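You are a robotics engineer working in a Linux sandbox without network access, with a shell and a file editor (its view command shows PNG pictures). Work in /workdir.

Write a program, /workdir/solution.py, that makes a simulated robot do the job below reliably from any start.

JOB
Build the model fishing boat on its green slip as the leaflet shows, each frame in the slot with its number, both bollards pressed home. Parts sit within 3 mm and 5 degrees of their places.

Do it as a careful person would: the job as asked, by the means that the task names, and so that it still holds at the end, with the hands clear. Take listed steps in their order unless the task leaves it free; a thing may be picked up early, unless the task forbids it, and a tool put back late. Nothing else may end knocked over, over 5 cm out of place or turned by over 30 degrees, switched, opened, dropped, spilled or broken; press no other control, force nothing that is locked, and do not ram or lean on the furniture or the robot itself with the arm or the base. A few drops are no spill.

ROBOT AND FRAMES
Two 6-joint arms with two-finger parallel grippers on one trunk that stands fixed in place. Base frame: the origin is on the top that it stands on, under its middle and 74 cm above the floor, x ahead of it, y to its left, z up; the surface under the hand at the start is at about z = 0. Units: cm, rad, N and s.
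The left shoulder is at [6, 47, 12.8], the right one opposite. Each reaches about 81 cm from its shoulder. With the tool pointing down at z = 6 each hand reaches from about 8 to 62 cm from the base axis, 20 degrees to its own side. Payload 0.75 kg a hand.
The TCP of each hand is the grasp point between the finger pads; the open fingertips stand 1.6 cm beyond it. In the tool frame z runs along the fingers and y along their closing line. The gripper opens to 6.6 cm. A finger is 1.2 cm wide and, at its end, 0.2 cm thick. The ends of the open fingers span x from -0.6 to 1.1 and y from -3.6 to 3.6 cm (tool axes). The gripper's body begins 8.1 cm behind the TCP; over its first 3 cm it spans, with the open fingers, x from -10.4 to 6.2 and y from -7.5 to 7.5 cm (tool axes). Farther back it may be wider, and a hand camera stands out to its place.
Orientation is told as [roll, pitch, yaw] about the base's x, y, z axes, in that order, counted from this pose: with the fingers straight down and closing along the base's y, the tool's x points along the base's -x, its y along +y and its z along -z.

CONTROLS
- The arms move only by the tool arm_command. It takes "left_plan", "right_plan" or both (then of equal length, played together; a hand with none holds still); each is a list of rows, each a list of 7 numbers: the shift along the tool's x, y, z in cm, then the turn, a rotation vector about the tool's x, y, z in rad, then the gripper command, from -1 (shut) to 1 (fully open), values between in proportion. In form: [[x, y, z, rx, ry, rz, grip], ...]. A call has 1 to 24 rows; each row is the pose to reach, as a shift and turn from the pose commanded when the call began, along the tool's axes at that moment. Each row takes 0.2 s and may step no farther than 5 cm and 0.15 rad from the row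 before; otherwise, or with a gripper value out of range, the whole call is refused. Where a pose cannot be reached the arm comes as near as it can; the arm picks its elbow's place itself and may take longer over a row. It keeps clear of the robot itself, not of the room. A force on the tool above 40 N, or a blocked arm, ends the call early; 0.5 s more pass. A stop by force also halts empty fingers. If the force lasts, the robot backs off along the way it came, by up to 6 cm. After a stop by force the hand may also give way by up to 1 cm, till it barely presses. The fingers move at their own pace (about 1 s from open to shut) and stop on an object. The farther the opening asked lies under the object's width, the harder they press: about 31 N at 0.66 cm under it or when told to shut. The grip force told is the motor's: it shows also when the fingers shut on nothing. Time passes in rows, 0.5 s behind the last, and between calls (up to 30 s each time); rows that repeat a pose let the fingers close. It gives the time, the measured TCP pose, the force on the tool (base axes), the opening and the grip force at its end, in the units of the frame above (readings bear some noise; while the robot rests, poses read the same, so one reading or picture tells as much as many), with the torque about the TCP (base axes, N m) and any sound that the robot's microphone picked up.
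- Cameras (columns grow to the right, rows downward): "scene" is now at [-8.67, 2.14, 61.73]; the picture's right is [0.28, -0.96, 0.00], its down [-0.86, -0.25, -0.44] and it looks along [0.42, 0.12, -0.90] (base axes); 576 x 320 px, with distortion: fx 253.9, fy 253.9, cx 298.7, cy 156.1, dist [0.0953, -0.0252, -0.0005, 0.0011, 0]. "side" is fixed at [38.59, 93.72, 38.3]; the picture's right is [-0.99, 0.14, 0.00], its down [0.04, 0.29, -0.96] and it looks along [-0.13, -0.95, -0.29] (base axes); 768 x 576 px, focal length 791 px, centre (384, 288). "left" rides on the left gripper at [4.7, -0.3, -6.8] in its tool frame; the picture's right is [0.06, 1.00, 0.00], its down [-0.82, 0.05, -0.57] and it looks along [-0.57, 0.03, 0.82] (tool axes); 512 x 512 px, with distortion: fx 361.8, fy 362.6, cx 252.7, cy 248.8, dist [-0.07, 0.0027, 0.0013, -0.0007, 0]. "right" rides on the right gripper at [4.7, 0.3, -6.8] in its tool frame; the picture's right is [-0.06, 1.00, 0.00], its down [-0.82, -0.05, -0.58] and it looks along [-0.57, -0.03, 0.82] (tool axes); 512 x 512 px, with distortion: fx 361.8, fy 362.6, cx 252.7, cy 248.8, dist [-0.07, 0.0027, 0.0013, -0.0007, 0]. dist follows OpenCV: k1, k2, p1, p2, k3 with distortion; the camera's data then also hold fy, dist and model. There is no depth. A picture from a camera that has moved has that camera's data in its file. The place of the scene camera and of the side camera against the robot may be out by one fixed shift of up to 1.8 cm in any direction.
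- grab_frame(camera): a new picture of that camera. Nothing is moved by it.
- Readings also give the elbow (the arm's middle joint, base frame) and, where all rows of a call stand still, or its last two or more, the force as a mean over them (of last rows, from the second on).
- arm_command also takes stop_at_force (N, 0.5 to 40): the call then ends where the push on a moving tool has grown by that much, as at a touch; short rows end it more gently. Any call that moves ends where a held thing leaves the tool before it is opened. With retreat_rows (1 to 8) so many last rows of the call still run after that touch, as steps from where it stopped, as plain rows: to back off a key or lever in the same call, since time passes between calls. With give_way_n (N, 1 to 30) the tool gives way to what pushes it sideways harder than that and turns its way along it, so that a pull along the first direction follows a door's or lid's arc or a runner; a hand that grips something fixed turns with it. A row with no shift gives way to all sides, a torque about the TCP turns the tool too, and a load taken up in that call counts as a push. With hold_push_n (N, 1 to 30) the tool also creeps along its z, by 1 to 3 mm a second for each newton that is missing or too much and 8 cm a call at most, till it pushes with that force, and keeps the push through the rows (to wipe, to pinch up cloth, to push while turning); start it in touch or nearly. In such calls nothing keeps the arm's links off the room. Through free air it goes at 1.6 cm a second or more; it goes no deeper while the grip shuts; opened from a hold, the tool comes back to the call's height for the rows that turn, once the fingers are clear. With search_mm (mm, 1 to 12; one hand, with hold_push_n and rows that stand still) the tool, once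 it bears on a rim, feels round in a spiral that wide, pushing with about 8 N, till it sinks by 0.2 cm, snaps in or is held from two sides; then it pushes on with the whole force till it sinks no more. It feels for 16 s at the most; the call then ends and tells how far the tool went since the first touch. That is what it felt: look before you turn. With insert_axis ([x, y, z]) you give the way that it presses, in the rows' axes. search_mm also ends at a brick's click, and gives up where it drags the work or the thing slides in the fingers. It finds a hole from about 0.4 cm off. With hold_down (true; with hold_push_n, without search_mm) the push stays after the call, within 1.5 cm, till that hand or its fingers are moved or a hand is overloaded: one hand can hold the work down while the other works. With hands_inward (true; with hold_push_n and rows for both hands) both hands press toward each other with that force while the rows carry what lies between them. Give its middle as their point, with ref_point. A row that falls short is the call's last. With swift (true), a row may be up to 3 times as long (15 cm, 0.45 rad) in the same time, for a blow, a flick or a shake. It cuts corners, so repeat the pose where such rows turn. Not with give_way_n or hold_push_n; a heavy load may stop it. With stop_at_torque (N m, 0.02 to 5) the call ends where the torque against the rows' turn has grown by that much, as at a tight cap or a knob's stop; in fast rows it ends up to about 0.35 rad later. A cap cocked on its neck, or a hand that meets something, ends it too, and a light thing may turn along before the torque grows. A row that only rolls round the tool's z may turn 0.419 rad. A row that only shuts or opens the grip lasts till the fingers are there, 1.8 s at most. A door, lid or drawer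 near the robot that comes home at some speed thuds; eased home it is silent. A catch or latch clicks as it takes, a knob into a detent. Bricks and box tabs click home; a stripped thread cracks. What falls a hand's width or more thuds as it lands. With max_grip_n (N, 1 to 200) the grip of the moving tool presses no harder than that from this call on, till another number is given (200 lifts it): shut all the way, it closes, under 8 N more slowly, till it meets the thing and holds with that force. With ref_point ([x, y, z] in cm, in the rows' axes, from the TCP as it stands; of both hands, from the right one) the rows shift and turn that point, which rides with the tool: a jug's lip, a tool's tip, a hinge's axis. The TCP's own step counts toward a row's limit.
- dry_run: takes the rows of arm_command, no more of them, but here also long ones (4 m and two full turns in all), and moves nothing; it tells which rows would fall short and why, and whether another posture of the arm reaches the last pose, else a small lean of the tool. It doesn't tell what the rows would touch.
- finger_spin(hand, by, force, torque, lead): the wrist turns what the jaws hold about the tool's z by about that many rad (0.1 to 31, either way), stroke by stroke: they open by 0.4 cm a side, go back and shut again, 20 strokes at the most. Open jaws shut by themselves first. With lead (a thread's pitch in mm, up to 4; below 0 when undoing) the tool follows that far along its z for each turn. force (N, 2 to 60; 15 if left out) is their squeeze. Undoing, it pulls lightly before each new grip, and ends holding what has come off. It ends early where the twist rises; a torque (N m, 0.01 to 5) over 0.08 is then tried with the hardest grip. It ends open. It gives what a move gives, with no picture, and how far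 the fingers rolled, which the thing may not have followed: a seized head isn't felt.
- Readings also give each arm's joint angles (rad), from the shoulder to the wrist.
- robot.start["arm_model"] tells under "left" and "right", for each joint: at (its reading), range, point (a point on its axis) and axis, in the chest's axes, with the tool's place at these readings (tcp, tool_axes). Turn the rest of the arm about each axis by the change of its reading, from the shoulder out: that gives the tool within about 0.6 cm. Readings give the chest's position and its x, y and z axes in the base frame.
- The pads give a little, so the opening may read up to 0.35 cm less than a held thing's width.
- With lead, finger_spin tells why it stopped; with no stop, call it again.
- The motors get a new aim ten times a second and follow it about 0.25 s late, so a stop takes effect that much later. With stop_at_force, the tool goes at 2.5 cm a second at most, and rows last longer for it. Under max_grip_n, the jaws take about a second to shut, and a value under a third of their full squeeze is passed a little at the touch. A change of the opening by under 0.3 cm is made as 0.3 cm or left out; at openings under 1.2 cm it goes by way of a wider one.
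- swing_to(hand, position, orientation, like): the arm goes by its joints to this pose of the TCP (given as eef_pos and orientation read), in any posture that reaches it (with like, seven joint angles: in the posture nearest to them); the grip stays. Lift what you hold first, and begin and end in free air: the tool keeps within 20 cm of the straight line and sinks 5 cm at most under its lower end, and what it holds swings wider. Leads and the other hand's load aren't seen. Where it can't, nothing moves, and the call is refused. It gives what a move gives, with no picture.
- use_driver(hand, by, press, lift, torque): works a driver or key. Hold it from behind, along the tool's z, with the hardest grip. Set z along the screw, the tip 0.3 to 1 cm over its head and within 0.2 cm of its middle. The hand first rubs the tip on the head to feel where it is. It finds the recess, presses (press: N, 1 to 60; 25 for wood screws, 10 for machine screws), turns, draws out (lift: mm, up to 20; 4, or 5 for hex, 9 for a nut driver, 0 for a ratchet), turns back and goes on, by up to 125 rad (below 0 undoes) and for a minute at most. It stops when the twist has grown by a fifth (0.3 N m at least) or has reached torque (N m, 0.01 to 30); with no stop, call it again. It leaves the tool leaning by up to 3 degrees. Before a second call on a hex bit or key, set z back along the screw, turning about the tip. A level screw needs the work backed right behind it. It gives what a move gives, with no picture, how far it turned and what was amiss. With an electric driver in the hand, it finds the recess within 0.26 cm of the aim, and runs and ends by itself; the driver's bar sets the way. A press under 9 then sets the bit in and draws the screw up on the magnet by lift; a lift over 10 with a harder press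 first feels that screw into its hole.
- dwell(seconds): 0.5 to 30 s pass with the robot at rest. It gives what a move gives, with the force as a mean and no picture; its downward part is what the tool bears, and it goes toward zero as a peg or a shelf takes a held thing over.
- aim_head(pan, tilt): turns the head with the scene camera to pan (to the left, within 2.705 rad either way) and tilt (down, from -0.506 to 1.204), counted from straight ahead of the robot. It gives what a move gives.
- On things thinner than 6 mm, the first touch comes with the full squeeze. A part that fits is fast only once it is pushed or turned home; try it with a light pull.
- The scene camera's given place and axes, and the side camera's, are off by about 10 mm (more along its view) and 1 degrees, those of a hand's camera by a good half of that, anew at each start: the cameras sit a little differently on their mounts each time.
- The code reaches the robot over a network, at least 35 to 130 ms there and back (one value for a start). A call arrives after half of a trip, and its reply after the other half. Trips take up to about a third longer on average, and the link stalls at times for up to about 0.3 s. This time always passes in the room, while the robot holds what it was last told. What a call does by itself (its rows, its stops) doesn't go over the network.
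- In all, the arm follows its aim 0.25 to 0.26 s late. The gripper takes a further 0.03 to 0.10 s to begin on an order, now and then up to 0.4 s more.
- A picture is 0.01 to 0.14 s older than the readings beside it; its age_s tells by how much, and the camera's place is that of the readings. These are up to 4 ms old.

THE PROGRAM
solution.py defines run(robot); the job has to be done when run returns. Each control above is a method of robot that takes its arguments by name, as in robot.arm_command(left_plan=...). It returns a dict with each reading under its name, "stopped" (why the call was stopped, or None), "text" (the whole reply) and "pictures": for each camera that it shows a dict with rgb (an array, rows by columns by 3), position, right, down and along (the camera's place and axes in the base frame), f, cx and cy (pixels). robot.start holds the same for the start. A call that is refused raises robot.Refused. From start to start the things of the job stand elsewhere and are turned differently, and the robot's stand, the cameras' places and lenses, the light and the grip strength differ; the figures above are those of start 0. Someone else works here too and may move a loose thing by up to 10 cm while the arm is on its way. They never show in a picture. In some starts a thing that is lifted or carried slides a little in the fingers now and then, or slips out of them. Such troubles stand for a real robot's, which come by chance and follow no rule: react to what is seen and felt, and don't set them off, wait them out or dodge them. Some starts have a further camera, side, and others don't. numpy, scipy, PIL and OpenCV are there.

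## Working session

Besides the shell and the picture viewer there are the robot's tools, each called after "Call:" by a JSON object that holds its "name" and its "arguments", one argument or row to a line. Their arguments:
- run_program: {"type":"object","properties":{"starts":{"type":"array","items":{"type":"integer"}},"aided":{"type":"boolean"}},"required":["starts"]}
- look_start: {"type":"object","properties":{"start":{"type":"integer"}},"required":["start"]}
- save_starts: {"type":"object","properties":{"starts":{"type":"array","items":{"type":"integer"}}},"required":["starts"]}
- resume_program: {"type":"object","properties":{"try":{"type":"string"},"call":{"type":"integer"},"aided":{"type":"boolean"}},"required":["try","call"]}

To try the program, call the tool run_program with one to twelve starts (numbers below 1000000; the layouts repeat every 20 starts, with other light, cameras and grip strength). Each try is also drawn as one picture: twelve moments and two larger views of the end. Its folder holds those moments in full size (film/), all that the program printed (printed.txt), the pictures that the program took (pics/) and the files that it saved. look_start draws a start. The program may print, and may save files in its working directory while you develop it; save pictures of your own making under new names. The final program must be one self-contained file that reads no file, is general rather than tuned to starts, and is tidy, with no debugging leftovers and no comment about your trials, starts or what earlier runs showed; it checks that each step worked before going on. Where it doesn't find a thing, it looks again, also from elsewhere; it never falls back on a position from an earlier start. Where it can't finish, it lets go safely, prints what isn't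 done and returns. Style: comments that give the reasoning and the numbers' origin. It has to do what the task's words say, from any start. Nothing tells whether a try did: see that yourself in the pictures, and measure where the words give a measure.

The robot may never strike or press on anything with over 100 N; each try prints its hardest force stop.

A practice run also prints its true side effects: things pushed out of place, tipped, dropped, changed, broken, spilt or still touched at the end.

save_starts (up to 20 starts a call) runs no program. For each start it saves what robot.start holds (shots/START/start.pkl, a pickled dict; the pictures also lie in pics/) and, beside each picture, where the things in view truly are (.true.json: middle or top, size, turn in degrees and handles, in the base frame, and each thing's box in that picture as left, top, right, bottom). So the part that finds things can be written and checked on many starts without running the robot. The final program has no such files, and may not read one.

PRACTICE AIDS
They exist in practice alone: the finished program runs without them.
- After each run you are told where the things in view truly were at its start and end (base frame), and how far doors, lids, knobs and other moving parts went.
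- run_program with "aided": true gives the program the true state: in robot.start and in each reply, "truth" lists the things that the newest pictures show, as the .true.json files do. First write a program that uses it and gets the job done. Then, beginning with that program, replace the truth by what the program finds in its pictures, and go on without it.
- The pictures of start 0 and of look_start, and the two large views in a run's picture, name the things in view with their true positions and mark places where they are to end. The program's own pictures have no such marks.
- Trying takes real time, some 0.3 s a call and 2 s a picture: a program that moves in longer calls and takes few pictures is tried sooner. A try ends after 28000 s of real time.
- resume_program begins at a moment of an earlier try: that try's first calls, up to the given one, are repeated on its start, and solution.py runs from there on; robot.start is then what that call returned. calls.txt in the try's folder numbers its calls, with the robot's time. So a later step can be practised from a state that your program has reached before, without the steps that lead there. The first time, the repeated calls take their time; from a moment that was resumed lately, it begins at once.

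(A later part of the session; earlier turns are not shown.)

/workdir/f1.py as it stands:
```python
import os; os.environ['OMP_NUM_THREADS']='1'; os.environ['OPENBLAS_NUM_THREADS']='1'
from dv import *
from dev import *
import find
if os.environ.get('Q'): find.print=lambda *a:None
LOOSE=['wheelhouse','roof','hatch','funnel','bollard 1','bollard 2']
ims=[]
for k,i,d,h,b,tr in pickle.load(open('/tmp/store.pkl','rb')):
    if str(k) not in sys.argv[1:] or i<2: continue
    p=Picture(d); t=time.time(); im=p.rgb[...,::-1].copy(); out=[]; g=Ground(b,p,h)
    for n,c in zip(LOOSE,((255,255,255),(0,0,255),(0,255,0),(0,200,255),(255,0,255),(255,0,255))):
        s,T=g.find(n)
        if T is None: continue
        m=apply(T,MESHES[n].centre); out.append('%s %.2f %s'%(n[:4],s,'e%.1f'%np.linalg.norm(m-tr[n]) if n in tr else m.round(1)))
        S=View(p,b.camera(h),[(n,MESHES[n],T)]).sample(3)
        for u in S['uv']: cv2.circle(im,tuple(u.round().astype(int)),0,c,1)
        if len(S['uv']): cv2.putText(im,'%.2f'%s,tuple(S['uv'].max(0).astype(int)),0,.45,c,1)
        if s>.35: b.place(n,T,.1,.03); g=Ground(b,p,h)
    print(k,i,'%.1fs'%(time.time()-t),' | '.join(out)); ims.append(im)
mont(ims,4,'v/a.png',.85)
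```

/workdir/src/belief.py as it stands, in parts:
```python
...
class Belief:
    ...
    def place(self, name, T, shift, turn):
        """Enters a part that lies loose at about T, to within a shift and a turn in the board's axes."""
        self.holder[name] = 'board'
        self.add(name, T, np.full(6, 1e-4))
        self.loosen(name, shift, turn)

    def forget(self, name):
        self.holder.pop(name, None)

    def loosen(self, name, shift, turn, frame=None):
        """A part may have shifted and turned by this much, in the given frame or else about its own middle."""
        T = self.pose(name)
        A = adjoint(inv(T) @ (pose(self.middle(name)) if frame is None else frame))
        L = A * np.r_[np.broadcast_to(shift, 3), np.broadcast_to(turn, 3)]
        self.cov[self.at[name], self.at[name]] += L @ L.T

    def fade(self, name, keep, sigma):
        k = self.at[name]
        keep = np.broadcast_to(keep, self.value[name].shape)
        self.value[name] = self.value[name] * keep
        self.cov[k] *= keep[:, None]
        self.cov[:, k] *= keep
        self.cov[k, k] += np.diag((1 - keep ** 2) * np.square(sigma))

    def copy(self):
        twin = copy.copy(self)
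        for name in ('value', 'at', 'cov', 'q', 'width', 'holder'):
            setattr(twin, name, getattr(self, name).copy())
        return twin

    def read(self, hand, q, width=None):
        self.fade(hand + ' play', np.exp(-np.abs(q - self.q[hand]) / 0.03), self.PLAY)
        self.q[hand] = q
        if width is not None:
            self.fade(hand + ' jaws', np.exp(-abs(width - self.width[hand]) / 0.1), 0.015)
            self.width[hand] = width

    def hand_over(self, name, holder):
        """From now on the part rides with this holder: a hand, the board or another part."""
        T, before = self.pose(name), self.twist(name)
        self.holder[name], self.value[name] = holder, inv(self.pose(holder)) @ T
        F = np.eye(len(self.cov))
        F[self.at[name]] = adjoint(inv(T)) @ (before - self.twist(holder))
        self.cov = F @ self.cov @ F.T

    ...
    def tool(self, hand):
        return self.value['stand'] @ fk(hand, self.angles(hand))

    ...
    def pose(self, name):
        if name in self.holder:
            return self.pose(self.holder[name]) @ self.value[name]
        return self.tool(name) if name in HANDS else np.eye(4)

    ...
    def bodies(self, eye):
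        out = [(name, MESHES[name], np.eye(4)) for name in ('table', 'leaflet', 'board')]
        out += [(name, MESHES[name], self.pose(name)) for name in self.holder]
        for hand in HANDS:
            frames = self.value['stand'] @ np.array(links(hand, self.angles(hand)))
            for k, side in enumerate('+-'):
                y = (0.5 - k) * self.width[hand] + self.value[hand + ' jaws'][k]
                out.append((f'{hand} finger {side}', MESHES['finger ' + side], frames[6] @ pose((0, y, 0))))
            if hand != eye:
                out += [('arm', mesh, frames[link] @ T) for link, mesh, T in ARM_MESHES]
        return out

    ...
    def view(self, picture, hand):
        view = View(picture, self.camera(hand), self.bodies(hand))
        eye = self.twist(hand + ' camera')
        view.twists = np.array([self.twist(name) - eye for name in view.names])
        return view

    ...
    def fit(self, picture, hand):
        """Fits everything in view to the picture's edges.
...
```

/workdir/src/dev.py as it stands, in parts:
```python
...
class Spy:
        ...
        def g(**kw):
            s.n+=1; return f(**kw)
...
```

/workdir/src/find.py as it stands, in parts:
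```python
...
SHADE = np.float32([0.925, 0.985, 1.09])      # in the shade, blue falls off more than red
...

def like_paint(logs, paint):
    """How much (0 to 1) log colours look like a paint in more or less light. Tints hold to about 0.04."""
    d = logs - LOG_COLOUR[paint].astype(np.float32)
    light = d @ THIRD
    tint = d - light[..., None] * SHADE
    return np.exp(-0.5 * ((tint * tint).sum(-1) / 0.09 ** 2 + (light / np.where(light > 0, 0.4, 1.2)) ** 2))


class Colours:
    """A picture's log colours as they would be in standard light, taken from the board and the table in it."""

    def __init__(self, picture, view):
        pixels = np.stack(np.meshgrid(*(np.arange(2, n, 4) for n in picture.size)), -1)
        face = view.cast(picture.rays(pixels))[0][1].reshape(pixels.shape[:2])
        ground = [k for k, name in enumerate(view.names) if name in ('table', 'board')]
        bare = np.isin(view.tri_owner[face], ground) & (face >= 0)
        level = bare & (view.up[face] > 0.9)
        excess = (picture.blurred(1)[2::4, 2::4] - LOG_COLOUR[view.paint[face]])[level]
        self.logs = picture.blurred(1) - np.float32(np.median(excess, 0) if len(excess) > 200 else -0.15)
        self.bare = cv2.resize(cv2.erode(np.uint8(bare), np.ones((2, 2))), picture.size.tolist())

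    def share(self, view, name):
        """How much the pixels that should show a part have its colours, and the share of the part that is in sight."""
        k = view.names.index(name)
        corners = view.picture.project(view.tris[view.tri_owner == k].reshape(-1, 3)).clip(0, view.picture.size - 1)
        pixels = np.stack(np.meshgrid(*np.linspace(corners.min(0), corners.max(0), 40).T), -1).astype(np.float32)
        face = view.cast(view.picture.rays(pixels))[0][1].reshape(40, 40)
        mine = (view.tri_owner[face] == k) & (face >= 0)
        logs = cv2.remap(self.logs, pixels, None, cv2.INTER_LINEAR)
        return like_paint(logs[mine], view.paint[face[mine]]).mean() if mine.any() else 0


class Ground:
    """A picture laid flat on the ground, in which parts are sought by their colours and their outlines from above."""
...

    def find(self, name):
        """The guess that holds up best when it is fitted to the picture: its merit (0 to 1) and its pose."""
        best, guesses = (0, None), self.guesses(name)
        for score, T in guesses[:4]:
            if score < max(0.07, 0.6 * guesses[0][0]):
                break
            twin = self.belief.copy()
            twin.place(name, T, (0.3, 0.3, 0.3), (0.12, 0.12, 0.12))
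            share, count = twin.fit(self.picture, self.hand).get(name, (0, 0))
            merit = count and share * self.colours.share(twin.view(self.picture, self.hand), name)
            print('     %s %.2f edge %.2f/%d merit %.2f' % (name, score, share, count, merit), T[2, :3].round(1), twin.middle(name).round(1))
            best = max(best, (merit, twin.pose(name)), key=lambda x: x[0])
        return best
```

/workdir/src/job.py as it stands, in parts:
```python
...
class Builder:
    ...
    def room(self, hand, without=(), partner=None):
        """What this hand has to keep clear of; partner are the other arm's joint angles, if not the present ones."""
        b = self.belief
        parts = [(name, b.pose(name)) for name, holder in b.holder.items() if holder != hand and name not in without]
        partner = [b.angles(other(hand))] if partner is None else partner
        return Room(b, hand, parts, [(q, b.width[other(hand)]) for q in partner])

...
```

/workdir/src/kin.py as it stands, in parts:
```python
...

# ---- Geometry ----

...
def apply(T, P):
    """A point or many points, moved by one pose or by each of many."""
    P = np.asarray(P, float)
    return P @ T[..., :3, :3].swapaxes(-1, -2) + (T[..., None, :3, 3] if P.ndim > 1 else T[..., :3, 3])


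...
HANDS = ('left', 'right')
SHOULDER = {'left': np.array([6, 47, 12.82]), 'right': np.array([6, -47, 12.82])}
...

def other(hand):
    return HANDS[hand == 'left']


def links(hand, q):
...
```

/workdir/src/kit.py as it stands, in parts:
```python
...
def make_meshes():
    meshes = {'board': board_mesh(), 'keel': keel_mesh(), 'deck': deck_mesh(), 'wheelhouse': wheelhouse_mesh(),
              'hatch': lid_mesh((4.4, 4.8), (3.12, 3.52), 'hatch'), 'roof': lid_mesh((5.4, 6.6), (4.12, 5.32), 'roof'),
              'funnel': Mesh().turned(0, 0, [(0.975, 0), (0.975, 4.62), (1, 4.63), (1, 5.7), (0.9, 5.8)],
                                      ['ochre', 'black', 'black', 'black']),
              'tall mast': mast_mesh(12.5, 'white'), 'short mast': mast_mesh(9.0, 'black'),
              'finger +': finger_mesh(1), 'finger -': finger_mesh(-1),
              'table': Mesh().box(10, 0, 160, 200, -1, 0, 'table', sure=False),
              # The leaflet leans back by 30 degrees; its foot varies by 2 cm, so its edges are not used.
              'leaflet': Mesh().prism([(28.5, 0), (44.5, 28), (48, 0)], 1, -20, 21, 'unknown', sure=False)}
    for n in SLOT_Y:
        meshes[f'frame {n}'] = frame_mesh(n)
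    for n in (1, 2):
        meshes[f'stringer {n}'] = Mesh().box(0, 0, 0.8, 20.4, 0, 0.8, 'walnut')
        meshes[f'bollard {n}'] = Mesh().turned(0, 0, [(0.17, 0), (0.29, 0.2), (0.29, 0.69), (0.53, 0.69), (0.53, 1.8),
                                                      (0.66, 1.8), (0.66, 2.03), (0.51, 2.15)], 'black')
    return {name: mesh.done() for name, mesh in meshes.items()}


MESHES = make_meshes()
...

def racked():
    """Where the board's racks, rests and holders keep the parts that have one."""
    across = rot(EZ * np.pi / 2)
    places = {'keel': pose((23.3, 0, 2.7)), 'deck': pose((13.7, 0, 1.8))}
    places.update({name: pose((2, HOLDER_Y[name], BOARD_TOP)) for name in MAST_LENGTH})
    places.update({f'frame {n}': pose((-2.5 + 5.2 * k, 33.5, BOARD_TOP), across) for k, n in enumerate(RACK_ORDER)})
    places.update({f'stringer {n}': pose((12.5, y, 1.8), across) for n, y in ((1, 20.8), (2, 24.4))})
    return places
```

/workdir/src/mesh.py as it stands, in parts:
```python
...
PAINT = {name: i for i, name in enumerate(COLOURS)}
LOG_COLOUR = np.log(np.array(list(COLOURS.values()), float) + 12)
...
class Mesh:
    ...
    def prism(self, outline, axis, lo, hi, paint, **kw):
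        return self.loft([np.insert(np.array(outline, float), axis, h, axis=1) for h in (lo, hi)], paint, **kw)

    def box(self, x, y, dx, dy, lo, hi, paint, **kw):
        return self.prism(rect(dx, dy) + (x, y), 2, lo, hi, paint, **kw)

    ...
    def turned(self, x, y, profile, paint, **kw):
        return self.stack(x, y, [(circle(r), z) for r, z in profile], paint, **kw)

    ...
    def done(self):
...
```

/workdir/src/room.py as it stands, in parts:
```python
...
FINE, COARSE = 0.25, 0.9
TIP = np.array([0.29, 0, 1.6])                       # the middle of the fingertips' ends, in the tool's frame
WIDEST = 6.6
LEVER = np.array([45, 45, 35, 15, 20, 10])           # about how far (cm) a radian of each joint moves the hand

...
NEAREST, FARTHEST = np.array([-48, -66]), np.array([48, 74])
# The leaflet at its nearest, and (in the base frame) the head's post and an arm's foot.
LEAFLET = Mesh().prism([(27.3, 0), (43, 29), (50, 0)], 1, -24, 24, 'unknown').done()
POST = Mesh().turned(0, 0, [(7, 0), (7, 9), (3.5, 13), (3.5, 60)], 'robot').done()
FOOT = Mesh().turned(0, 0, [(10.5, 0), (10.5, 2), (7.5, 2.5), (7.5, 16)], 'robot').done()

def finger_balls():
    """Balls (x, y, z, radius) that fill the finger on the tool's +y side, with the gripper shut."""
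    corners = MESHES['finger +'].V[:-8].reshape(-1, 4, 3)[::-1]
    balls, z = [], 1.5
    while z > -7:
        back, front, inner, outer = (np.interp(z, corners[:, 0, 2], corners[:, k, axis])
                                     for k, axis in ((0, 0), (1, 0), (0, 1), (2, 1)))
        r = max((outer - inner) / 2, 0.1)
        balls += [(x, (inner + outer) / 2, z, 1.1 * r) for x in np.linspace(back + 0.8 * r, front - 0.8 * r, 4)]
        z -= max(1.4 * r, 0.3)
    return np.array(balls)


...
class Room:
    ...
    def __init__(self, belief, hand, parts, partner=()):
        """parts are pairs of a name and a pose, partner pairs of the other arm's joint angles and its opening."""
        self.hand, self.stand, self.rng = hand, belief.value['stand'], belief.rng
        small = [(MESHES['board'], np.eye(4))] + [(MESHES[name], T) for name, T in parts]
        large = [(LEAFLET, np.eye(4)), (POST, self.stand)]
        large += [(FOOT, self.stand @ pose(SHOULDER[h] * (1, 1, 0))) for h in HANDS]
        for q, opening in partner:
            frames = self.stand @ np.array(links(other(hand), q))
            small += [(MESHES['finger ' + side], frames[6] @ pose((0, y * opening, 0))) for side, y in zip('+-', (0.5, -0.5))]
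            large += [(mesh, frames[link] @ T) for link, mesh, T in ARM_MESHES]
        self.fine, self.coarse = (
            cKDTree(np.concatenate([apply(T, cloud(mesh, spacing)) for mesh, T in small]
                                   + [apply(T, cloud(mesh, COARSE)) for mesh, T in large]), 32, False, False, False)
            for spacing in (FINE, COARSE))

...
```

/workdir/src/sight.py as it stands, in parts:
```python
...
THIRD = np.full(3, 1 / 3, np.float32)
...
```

View /workdir/v/a.png

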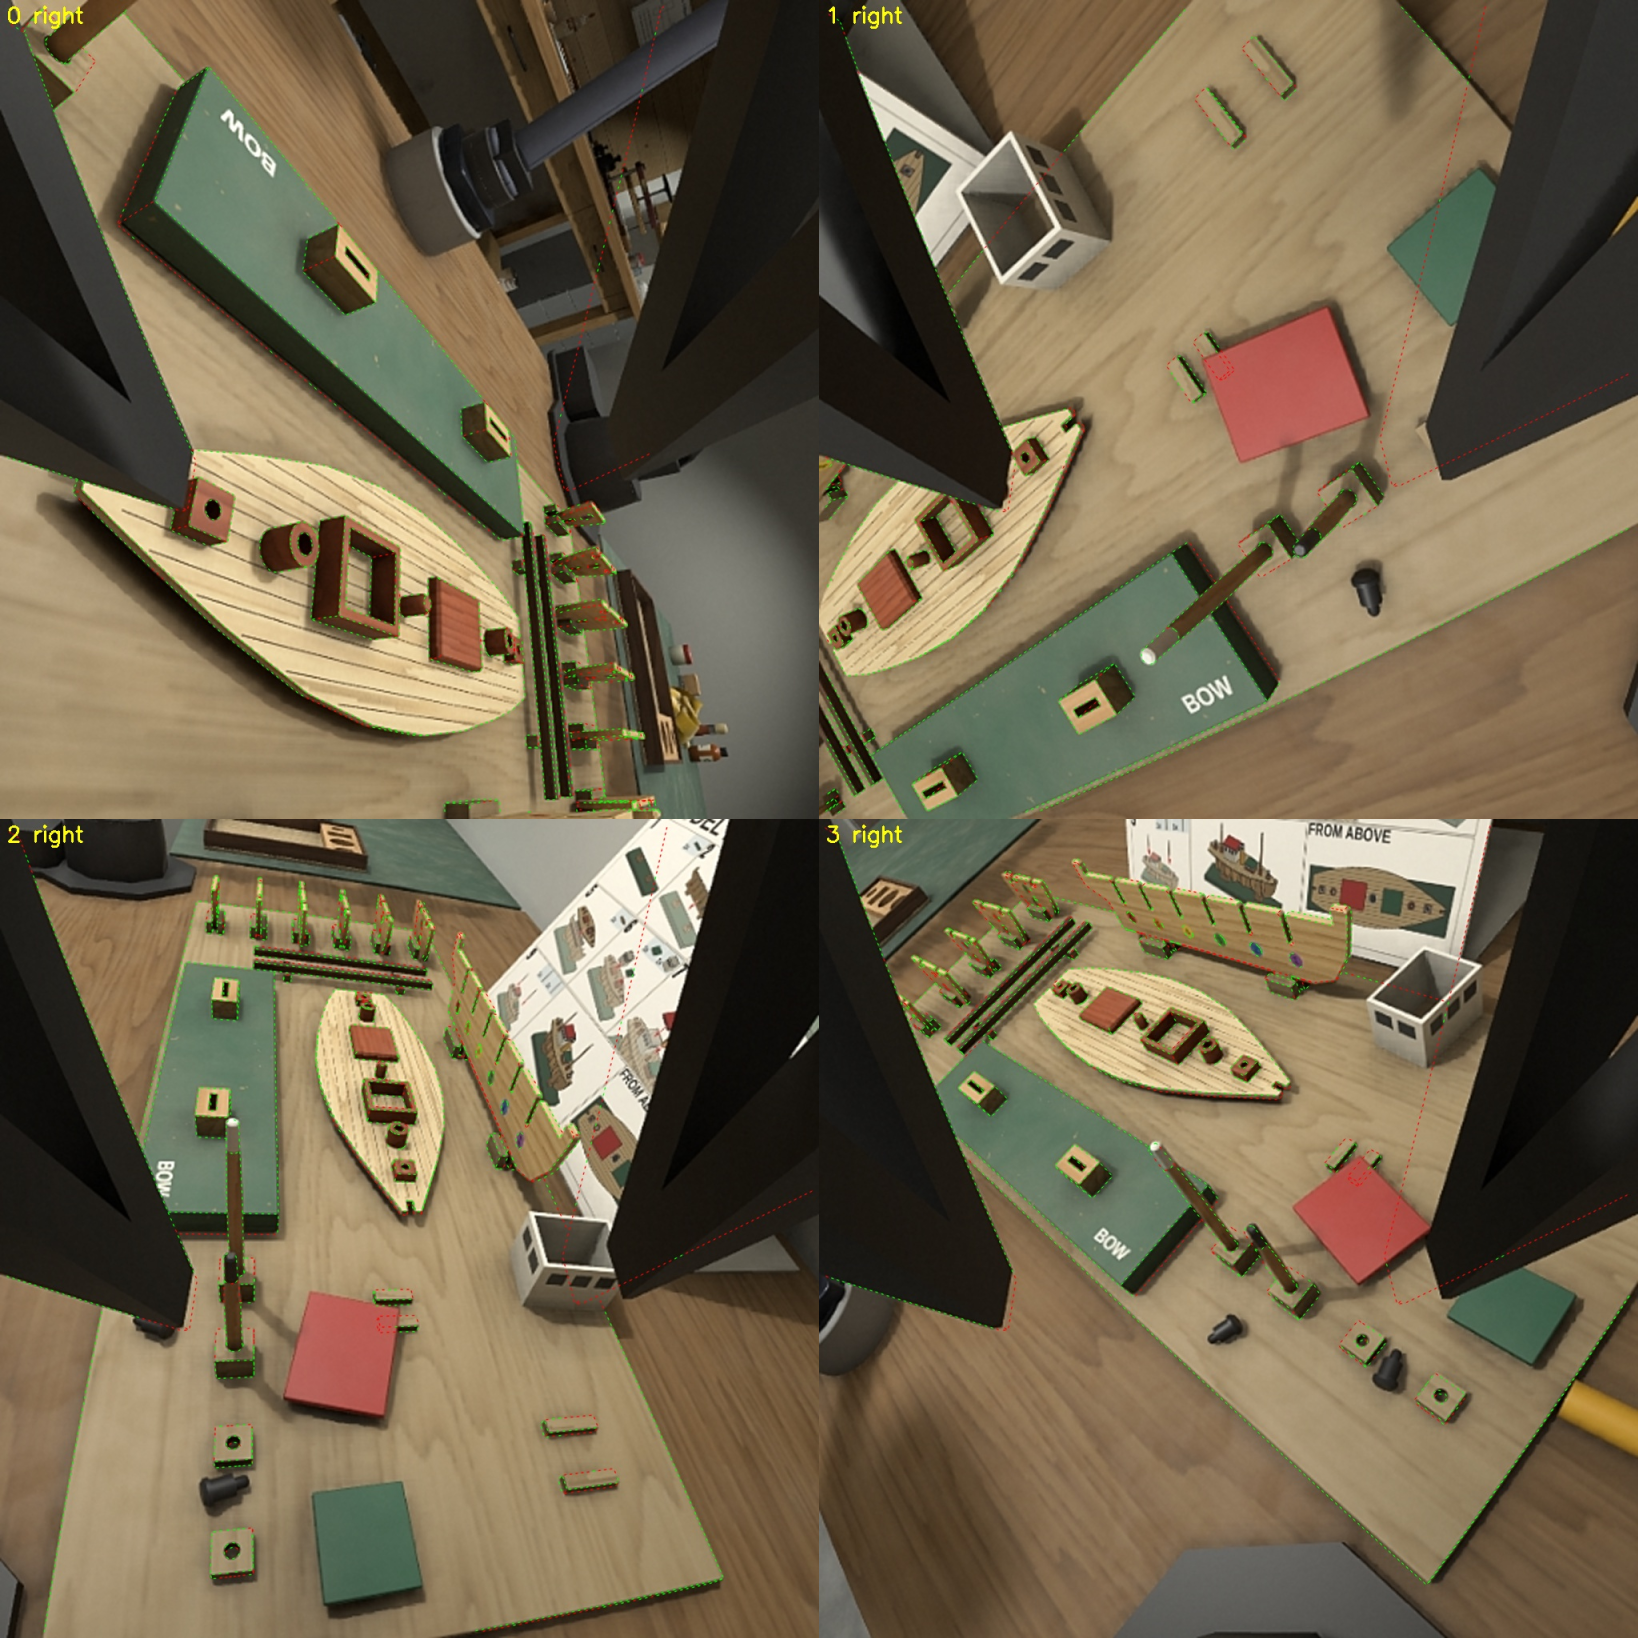

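```bash
cd /workdir && cp -r src old/src_ctx3 && python - <<'E'
s=open('src/kit.py').read()
s=s.replace("""              'table': Mesh().box(10, 0, 160, 200, -1, 0, 'table', sure=False),
""","""              'table': Mesh().box(9, -1.5, 84, 135, -1, 0, 'table', sure=False),
              'post': Mesh().turned(0, 0, [(7, 0), (7, 9), (3.5, 13), (3.5, 60)], 'unknown', sure=False),
              'foot': Mesh().turned(0, 0, [(10.5, 0), (10.5, 2), (7.5, 2.5), (7.5, 16)], 'unknown', sure=False),
""")
s=s.replace("""

def racked():""","""
STAND = [('post', pose())] + [('foot', pose(SHOULDER[hand] * (1, 1, 0))) for hand in HANDS]     # in the base frame


def racked():""")
open('src/kit.py','w').write(s)
s=open('src/room.py').read()
a=s.index("# The leaflet at its nearest, and"); b=s.index('def finger_balls')
s=s[:a]+"LEAFLET = Mesh().prism([(27.3, 0), (43, 29), (50, 0)], 1, -24, 24, 'unknown').done()       # at its nearest\n\n\n"+s[b:]
s=s.replace("""        large = [(LEAFLET, np.eye(4)), (POST, self.stand)]
        large += [(FOOT, self.stand @ pose(SHOULDER[h] * (1, 1, 0))) for h in HANDS]
""","""        large = [(LEAFLET, np.eye(4))] + [(MESHES[name], self.stand @ T) for name, T in STAND]
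""")
open('src/room.py','w').write(s)
s=open('src/belief.py').read()
s=s.replace("""        out += [(name, MESHES[name], self.pose(name)) for name in self.holder]
""","""        out += [(name, MESHES[name], self.value['stand'] @ T) for name, T in STAND]
        out += [(name, MESHES[name], self.pose(name)) for name in self.holder]
""")
s=s.replace("""    def forget(self, name):
        self.holder.pop(name, None)
""","""    def forget(self, name):
        for rider in [part for part, holder in self.holder.items() if holder == name]:
            self.hand_over(rider, 'board')
        self.holder.pop(name, None)
""")
s=s.replace("""    def fade(self, name, keep, sigma):""","""    def slip(self, name, scale):
        \"\"\"A held part may have slipped by about scale (cm), mainly along the pads.\"\"\"
        pads = self.tool(self.holder[name]) @ pose(TIP)
        self.loosen(name, scale * np.array([1, 0.4, 1]), scale * np.array([0.2, 0.4, 0.2]), pads)

    def fade(self, name, keep, sigma):""")
s=s.replace("""                if name in self.holder:
                    self.loosen(name, *scale * np.array((0.2, 0.06) if self.holder[name] in HANDS else (0.1, 0.025)))
""","""                if self.holder.get(name) in HANDS:
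                    self.slip(name, 0.2 * scale)
                elif name in self.holder:
                    self.loosen(name, 0.1 * scale, 0.025 * scale)
""")
open('src/belief.py','w').write(s)
s=open('src/room.py').read()
tip="TIP = np.array([0.29, 0, 1.6])                       # the middle of the fingertips' ends, in the tool's frame\nWIDEST = 6.6\n"
assert tip in s; open('src/room.py','w').write(s.replace(tip,''))
s=open('src/kin.py').read()
s=s.replace("\n\n\ndef other(hand)","\n"+tip+"\n\ndef other(hand)"); open('src/kin.py','w').write(s)

s=open('src/find.py').read()
a=s.index('def like_paint'); b=s.index('class Colours')
s=s[:a]+'''def like_paint(logs, paint):
    """How much (0 to 1) log colours look like a paint in more or less light.

    Tints hold to about 0.04, except that gloss washes a strong colour out toward the lamp's white."""
    own = LOG_COLOUR[paint] - LOG_COLOUR[PAINT['white']]
    own = (own - (own @ THIRD)[..., None]).astype(np.float32)
    d = logs - LOG_COLOUR[paint].astype(np.float32)
    light = d @ THIRD
    tint = d - light[..., None] * SHADE
    tint = tint - own * ((tint * own).sum(-1) / ((own * own).sum(-1) + 0.1)).clip(-0.3, 0.1)[..., None]
    return np.exp(-0.5 * ((tint * tint).sum(-1) / 0.08 ** 2 + (light / np.where(light > 0, 0.5, 1.2)) ** 2))


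'''+s[b:]
a=s.index('    def find(self, name)')
s=s[:a]+'''    def find(self, name, hints=()):
        """Places where the part seems to be, best first: the merit (0 to 1) and the pose of each.

        The best guesses and the hints are fitted to the picture, and judged by their edges and their colours."""
        guesses, fitted, found = self.guesses(name), [], []
        tries = [(T, 0.3) for score, T in guesses[:5] if score > max(0.07, 0.5 * guesses[0][0])]
        for T, shift in tries + list(hints):
            twin = self.belief.copy()
            twin.place(name, T, (shift, shift, 0.3), (0.12, 0.12, 0.12))
            share, count = twin.fit(self.picture, self.hand).get(name, (0, 0))
            if count >= 8:
                merit = share * self.colours.share(twin.view(self.picture, self.hand), name)
                fitted.append((merit, twin.pose(name), twin.middle(name)))
                debug('     ', name, 'edge %.2f/%d merit %.2f' % (share, count, merit), T[2, :3].round(1), twin.middle(name).round(1))
        for merit, T, middle in sorted(fitted, key=lambda one: -one[0]):
            if all(np.linalg.norm(middle - apply(known, MESHES[name].centre)) > 1.2 for _, known in found):
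                found.append((merit, T))
        return found
'''
s=s.replace('''"""How much the pixels that should show a part have its colours, and the share of the part that is in sight."""''','''"""How much the pixels that should show a part have its colours."""''')
open('src/find.py','w').write(s)
s=open('src/kin.py').read()
s=s.replace("# ---- Geometry ----","debug = print\n\n# ---- Geometry ----"); open('src/kin.py','w').write(s)
s=open('f1.py').read()
s=s.replace("find.print=","find.debug=").replace("""        s,T=g.find(n)
        if T is None: continue
        m=""","""      for s,T in g.find(n) if n!='bollard 2' else []:
        if s<.12: continue
        m=""").replace("        if s>.35: b.place(n,T,.1,.03); g=Ground(b,p,h)\n","")
open('f1.py','w').write(s)
E
Q=1 python f1.py 0 1 2 3 4 8 11 13 18 19 | cut -c1-230
```

```text
0 2 4.0s whee 0.53 e0.1 | whee 0.19 e2.2 | whee 0.18 e1.2 | roof 0.31 e0.1 | hatc 0.21 e33.9 | hatc 0.16 e36.1 | funn 0.33 e0.0 | boll 0.33 [ -2.6 -29.9   1.7]
0 3 3.4s roof 0.78 e0.2 | hatc 0.13 e36.4 | hatc 0.12 e38.0 | funn 0.54 e0.0 | boll 0.46 [ -2.6 -29.8   1.7] | boll 0.44 [ -6.5 -27.    0.8] | boll 0.13 [ 15.1 -30.4   1.7]
1 2 5.6s whee 0.68 e0.0 | whee 0.35 e1.8 | roof 0.94 e0.5 | hatc 0.78 e0.1 | funn 0.75 e0.3 | funn 0.75 e1.9 | funn 0.45 e2.9 | funn 0.39 e4.3 | funn 0.37 e3.3 | boll 0.50 [  0.  -32.4   1.6] | boll 0.34 [ 31.2 -43.6   1. ]
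1 3 2.8s whee 0.62 e0.0 | whee 0.21 e1.8 | boll 0.26 [  0.1 -32.8   2. ] | boll 0.18 [ -9.3 -17.1   1. ]
1 4 3.7s whee 0.79 e0.1 | hatc 0.25 e21.1 | hatc 0.23 e24.6 | hatc 0.20 e23.0 | boll 0.51 [  0.  -32.1   1.7] | boll 0.44 [ -9.4 -16.8   0.8]
1 5 3.2s whee 0.82 e0.6 | whee 0.35 e1.5 | whee 0.14 e3.3 | roof 0.87 e0.1 | hatc 0.74 e0.1 | funn 0.72 e0.9 | boll 0.23 [ 25.4 -42.5   0.7] | boll 0.22 [ 26.9 -42.6   0.8]
2 2 3.1s whee 0.63 e0.1 | whee 0.20 e1.8 | roof 0.93 e0.6 | hatc 0.67 e0.1 | boll 0.32 [ -6.3 -22.1   1.2] | boll 0.20 [ -6.5 -25.6   1. ]
2 3 2.3s roof 0.90 e0.4 | hatc 0.74 e0.1 | funn 0.64 e0.2 | funn 0.28 e2.6 | funn 0.15 e1.9 | boll 0.22 [ 28.6 -33.5   1.1]
3 2 3.1s whee 0.80 e0.1 | whee 0.18 e1.7 | roof 0.87 e0.2 | roof 0.34 e1.5 | hatc 0.88 e0.1 | funn 0.31 e0.7 | funn 0.28 e2.6 | funn 0.14 e1.9 | boll 0.20 [ -4.6 -43.8   0.8]
3 3 3.3s whee 0.13 e25.0 | roof 0.95 e0.1 | hatc 0.91 e0.1 | funn 0.62 e0.1 | boll 0.44 [ -6.6 -13.5   0.8]
3 4 2.4s roof 0.93 e0.1 | roof 0.72 e1.4 | hatc 0.83 e0.1 | funn 0.35 e0.1 | boll 0.31 [ -4.7 -43.9   1.1] | boll 0.15 [  7.6 -36.1   1.7]
3 5 5.3s whee 0.70 e0.1 | whee 0.29 e1.6 | roof 0.93 e0.1 | hatc 0.21 e14.7 | hatc 0.15 e15.5
4 2 3.5s whee 0.62 e0.2 | whee 0.23 e1.3 | roof 0.91 e0.1 | hatc 0.53 e0.2 | hatc 0.34 e1.2 | hatc 0.19 e32.6 | funn 0.60 e0.3 | funn 0.16 e1.3 | boll 0.30 [ -4.3 -21.7   1.7] | boll 0.29 [ 10.  -40.3   1.7] | boll 0.17 [ -1.3 -30
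4 3 2.7s whee 0.32 e1.9 | roof 0.68 e0.3 | hatc 0.70 e0.5 | funn 0.26 e0.2
4 4 5.8s roof 0.86 e0.1 | hatc 0.19 e33.1 | hatc 0.18 e31.7 | funn 0.54 e0.1 | funn 0.27 e2.6 | funn 0.24 e2.0 | funn 0.15 e2.1 | boll 0.27 [ 10.7 -38.5   1.7] | boll 0.27 [ -4.3 -21.7   1.6]
4 5 4.8s whee 0.65 e0.1 | whee 0.27 e2.2 | whee 0.13 e2.1 | roof 0.93 e0.1 | hatc 0.26 e33.1 | hatc 0.23 e30.3 | hatc 0.20 e47.8 | boll 0.31 [ -4.4 -21.6   1.7] | boll 0.13 [ 22.3 -24.2   2. ]
8 2 2.8s roof 0.84 e0.4 | hatc 0.89 e0.1 | funn 0.76 e0.1 | funn 0.50 e1.2 | boll 0.48 [ 14.9 -48.2   0.7] | boll 0.31 [ -8.5 -25.9   1.1]
8 3 6.6s roof 0.81 e0.7 | hatc 0.24 e25.2 | hatc 0.22 e26.7 | boll 0.22 [ -8.6 -26.    0.8] | boll 0.22 [ -8.7 -14.9   0.7] | boll 0.21 [ 22.6 -22.3   2. ]
8 4 4.2s whee 0.70 e0.0 | whee 0.13 e2.4 | roof 0.78 e0.5 | hatc 0.73 e0.1 | hatc 0.21 e25.6 | funn 0.16 e4.3 | boll 0.16 [ 1.1 -8.1  4. ]
8 5 2.4s hatc 0.73 e0.3 | funn 0.76 e0.1 | funn 0.44 e1.4 | boll 0.56 [ -8.6 -25.5   0.8] | boll 0.21 [ 15.  -48.8   0.6]
11 2 4.2s whee 0.46 e0.2 | whee 0.18 e1.7 | roof 0.94 e0.5 | roof 0.16 e3.0 | roof 0.14 e6.3 | hatc 0.77 e0.1 | funn 0.58 e0.1 | funn 0.42 e1.2 | funn 0.26 e2.1 | funn 0.23 e2.8 | boll 0.35 [ 13.5 -47.4   1. ] | boll 0.23 [ -4.9 -
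11 3 3.7s whee 0.44 e0.1 | hatc 0.79 e0.1 | funn 0.57 e0.2 | funn 0.24 e2.0 | funn 0.20 e2.5 | boll 0.47 [ -5.3 -42.5   0.8] | boll 0.26 [ -9.5 -21.5   0.7] | boll 0.25 [ 13.7 -47.4   0.8]
13 2 5.3s whee 0.41 e0.3 | whee 0.15 e2.3 | whee 0.12 e2.0 | roof 0.78 e0.6 | hatc 0.58 e0.1 | hatc 0.16 e14.2 | funn 0.65 e0.2 | funn 0.53 e1.4 | funn 0.28 e2.4 | funn 0.26 e1.7 | boll 0.27 [ -7.2 -15.2   0.7] | boll 0.24 [ 24.7 
13 3 4.7s whee 0.60 e0.1 | whee 0.22 e1.7 | hatc 0.61 e0.1
13 4 3.4s roof 0.88 e0.4 | hatc 0.89 e0.2 | boll 0.30 [ -7.3 -14.6   1.2] | boll 0.29 [ -7.2 -20.7   0.8]
13 5 3.2s whee 0.59 e0.4 | whee 0.21 e1.6 | roof 0.74 e0.7 | hatc 0.78 e0.1
18 2 4.5s whee 0.17 e1.8 | roof 0.69 e0.1 | hatc 0.88 e0.1 | boll 0.62 [  1.7 -34.7   1.7]
18 3 5.8s roof 0.80 e0.2 | roof 0.30 e2.1 | hatc 0.74 e0.1 | hatc 0.35 e1.9 | funn 0.81 e0.3 | funn 0.47 e1.5 | funn 0.45 e3.0 | boll 0.52 [  1.6 -34.7   1.7] | boll 0.33 [ -2.5 -25.4   1.7]
19 2 5.2s whee 0.50 e0.1 | whee 0.29 e1.3 | roof 0.48 e0.5 | roof 0.31 e2.1 | hatc 0.57 e0.3 | funn 0.49 e0.2 | funn 0.30 e3.1 | funn 0.18 e2.1 | boll 0.16 [ 13.7 -23.8   1.8] | boll 0.16 [ -2.8 -25.8   1.6] | boll 0.14 [ 12.3 -23
19 3 2.7s roof 0.88 e0.8 | hatc 0.72 e0.9 | funn 0.61 e0.2 | funn 0.35 e1.3 | funn 0.17 e2.2 | boll 0.27 [ 15.1 -26.3   1.7] | boll 0.23 [ -1.4 -32.    2. ] | boll 0.17 [ -3.2 -25.8   1.7]
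19 4 4.0s whee 0.63 e0.1 | roof 0.74 e0.4 | hatc 0.15 e46.4 | hatc 0.14 e35.9 | funn 0.46 e0.1 | boll 0.31 [ -3.  -25.2   1.7] | boll 0.15 [ -1.3 -32.1   2. ]
19 5 2.9s whee 0.56 e0.1 | whee 0.16 e1.8 | roof 0.76 e0.3 | hatc 0.82 e0.5 | funn 0.40 e0.1 | funn 0.30 e1.1
```

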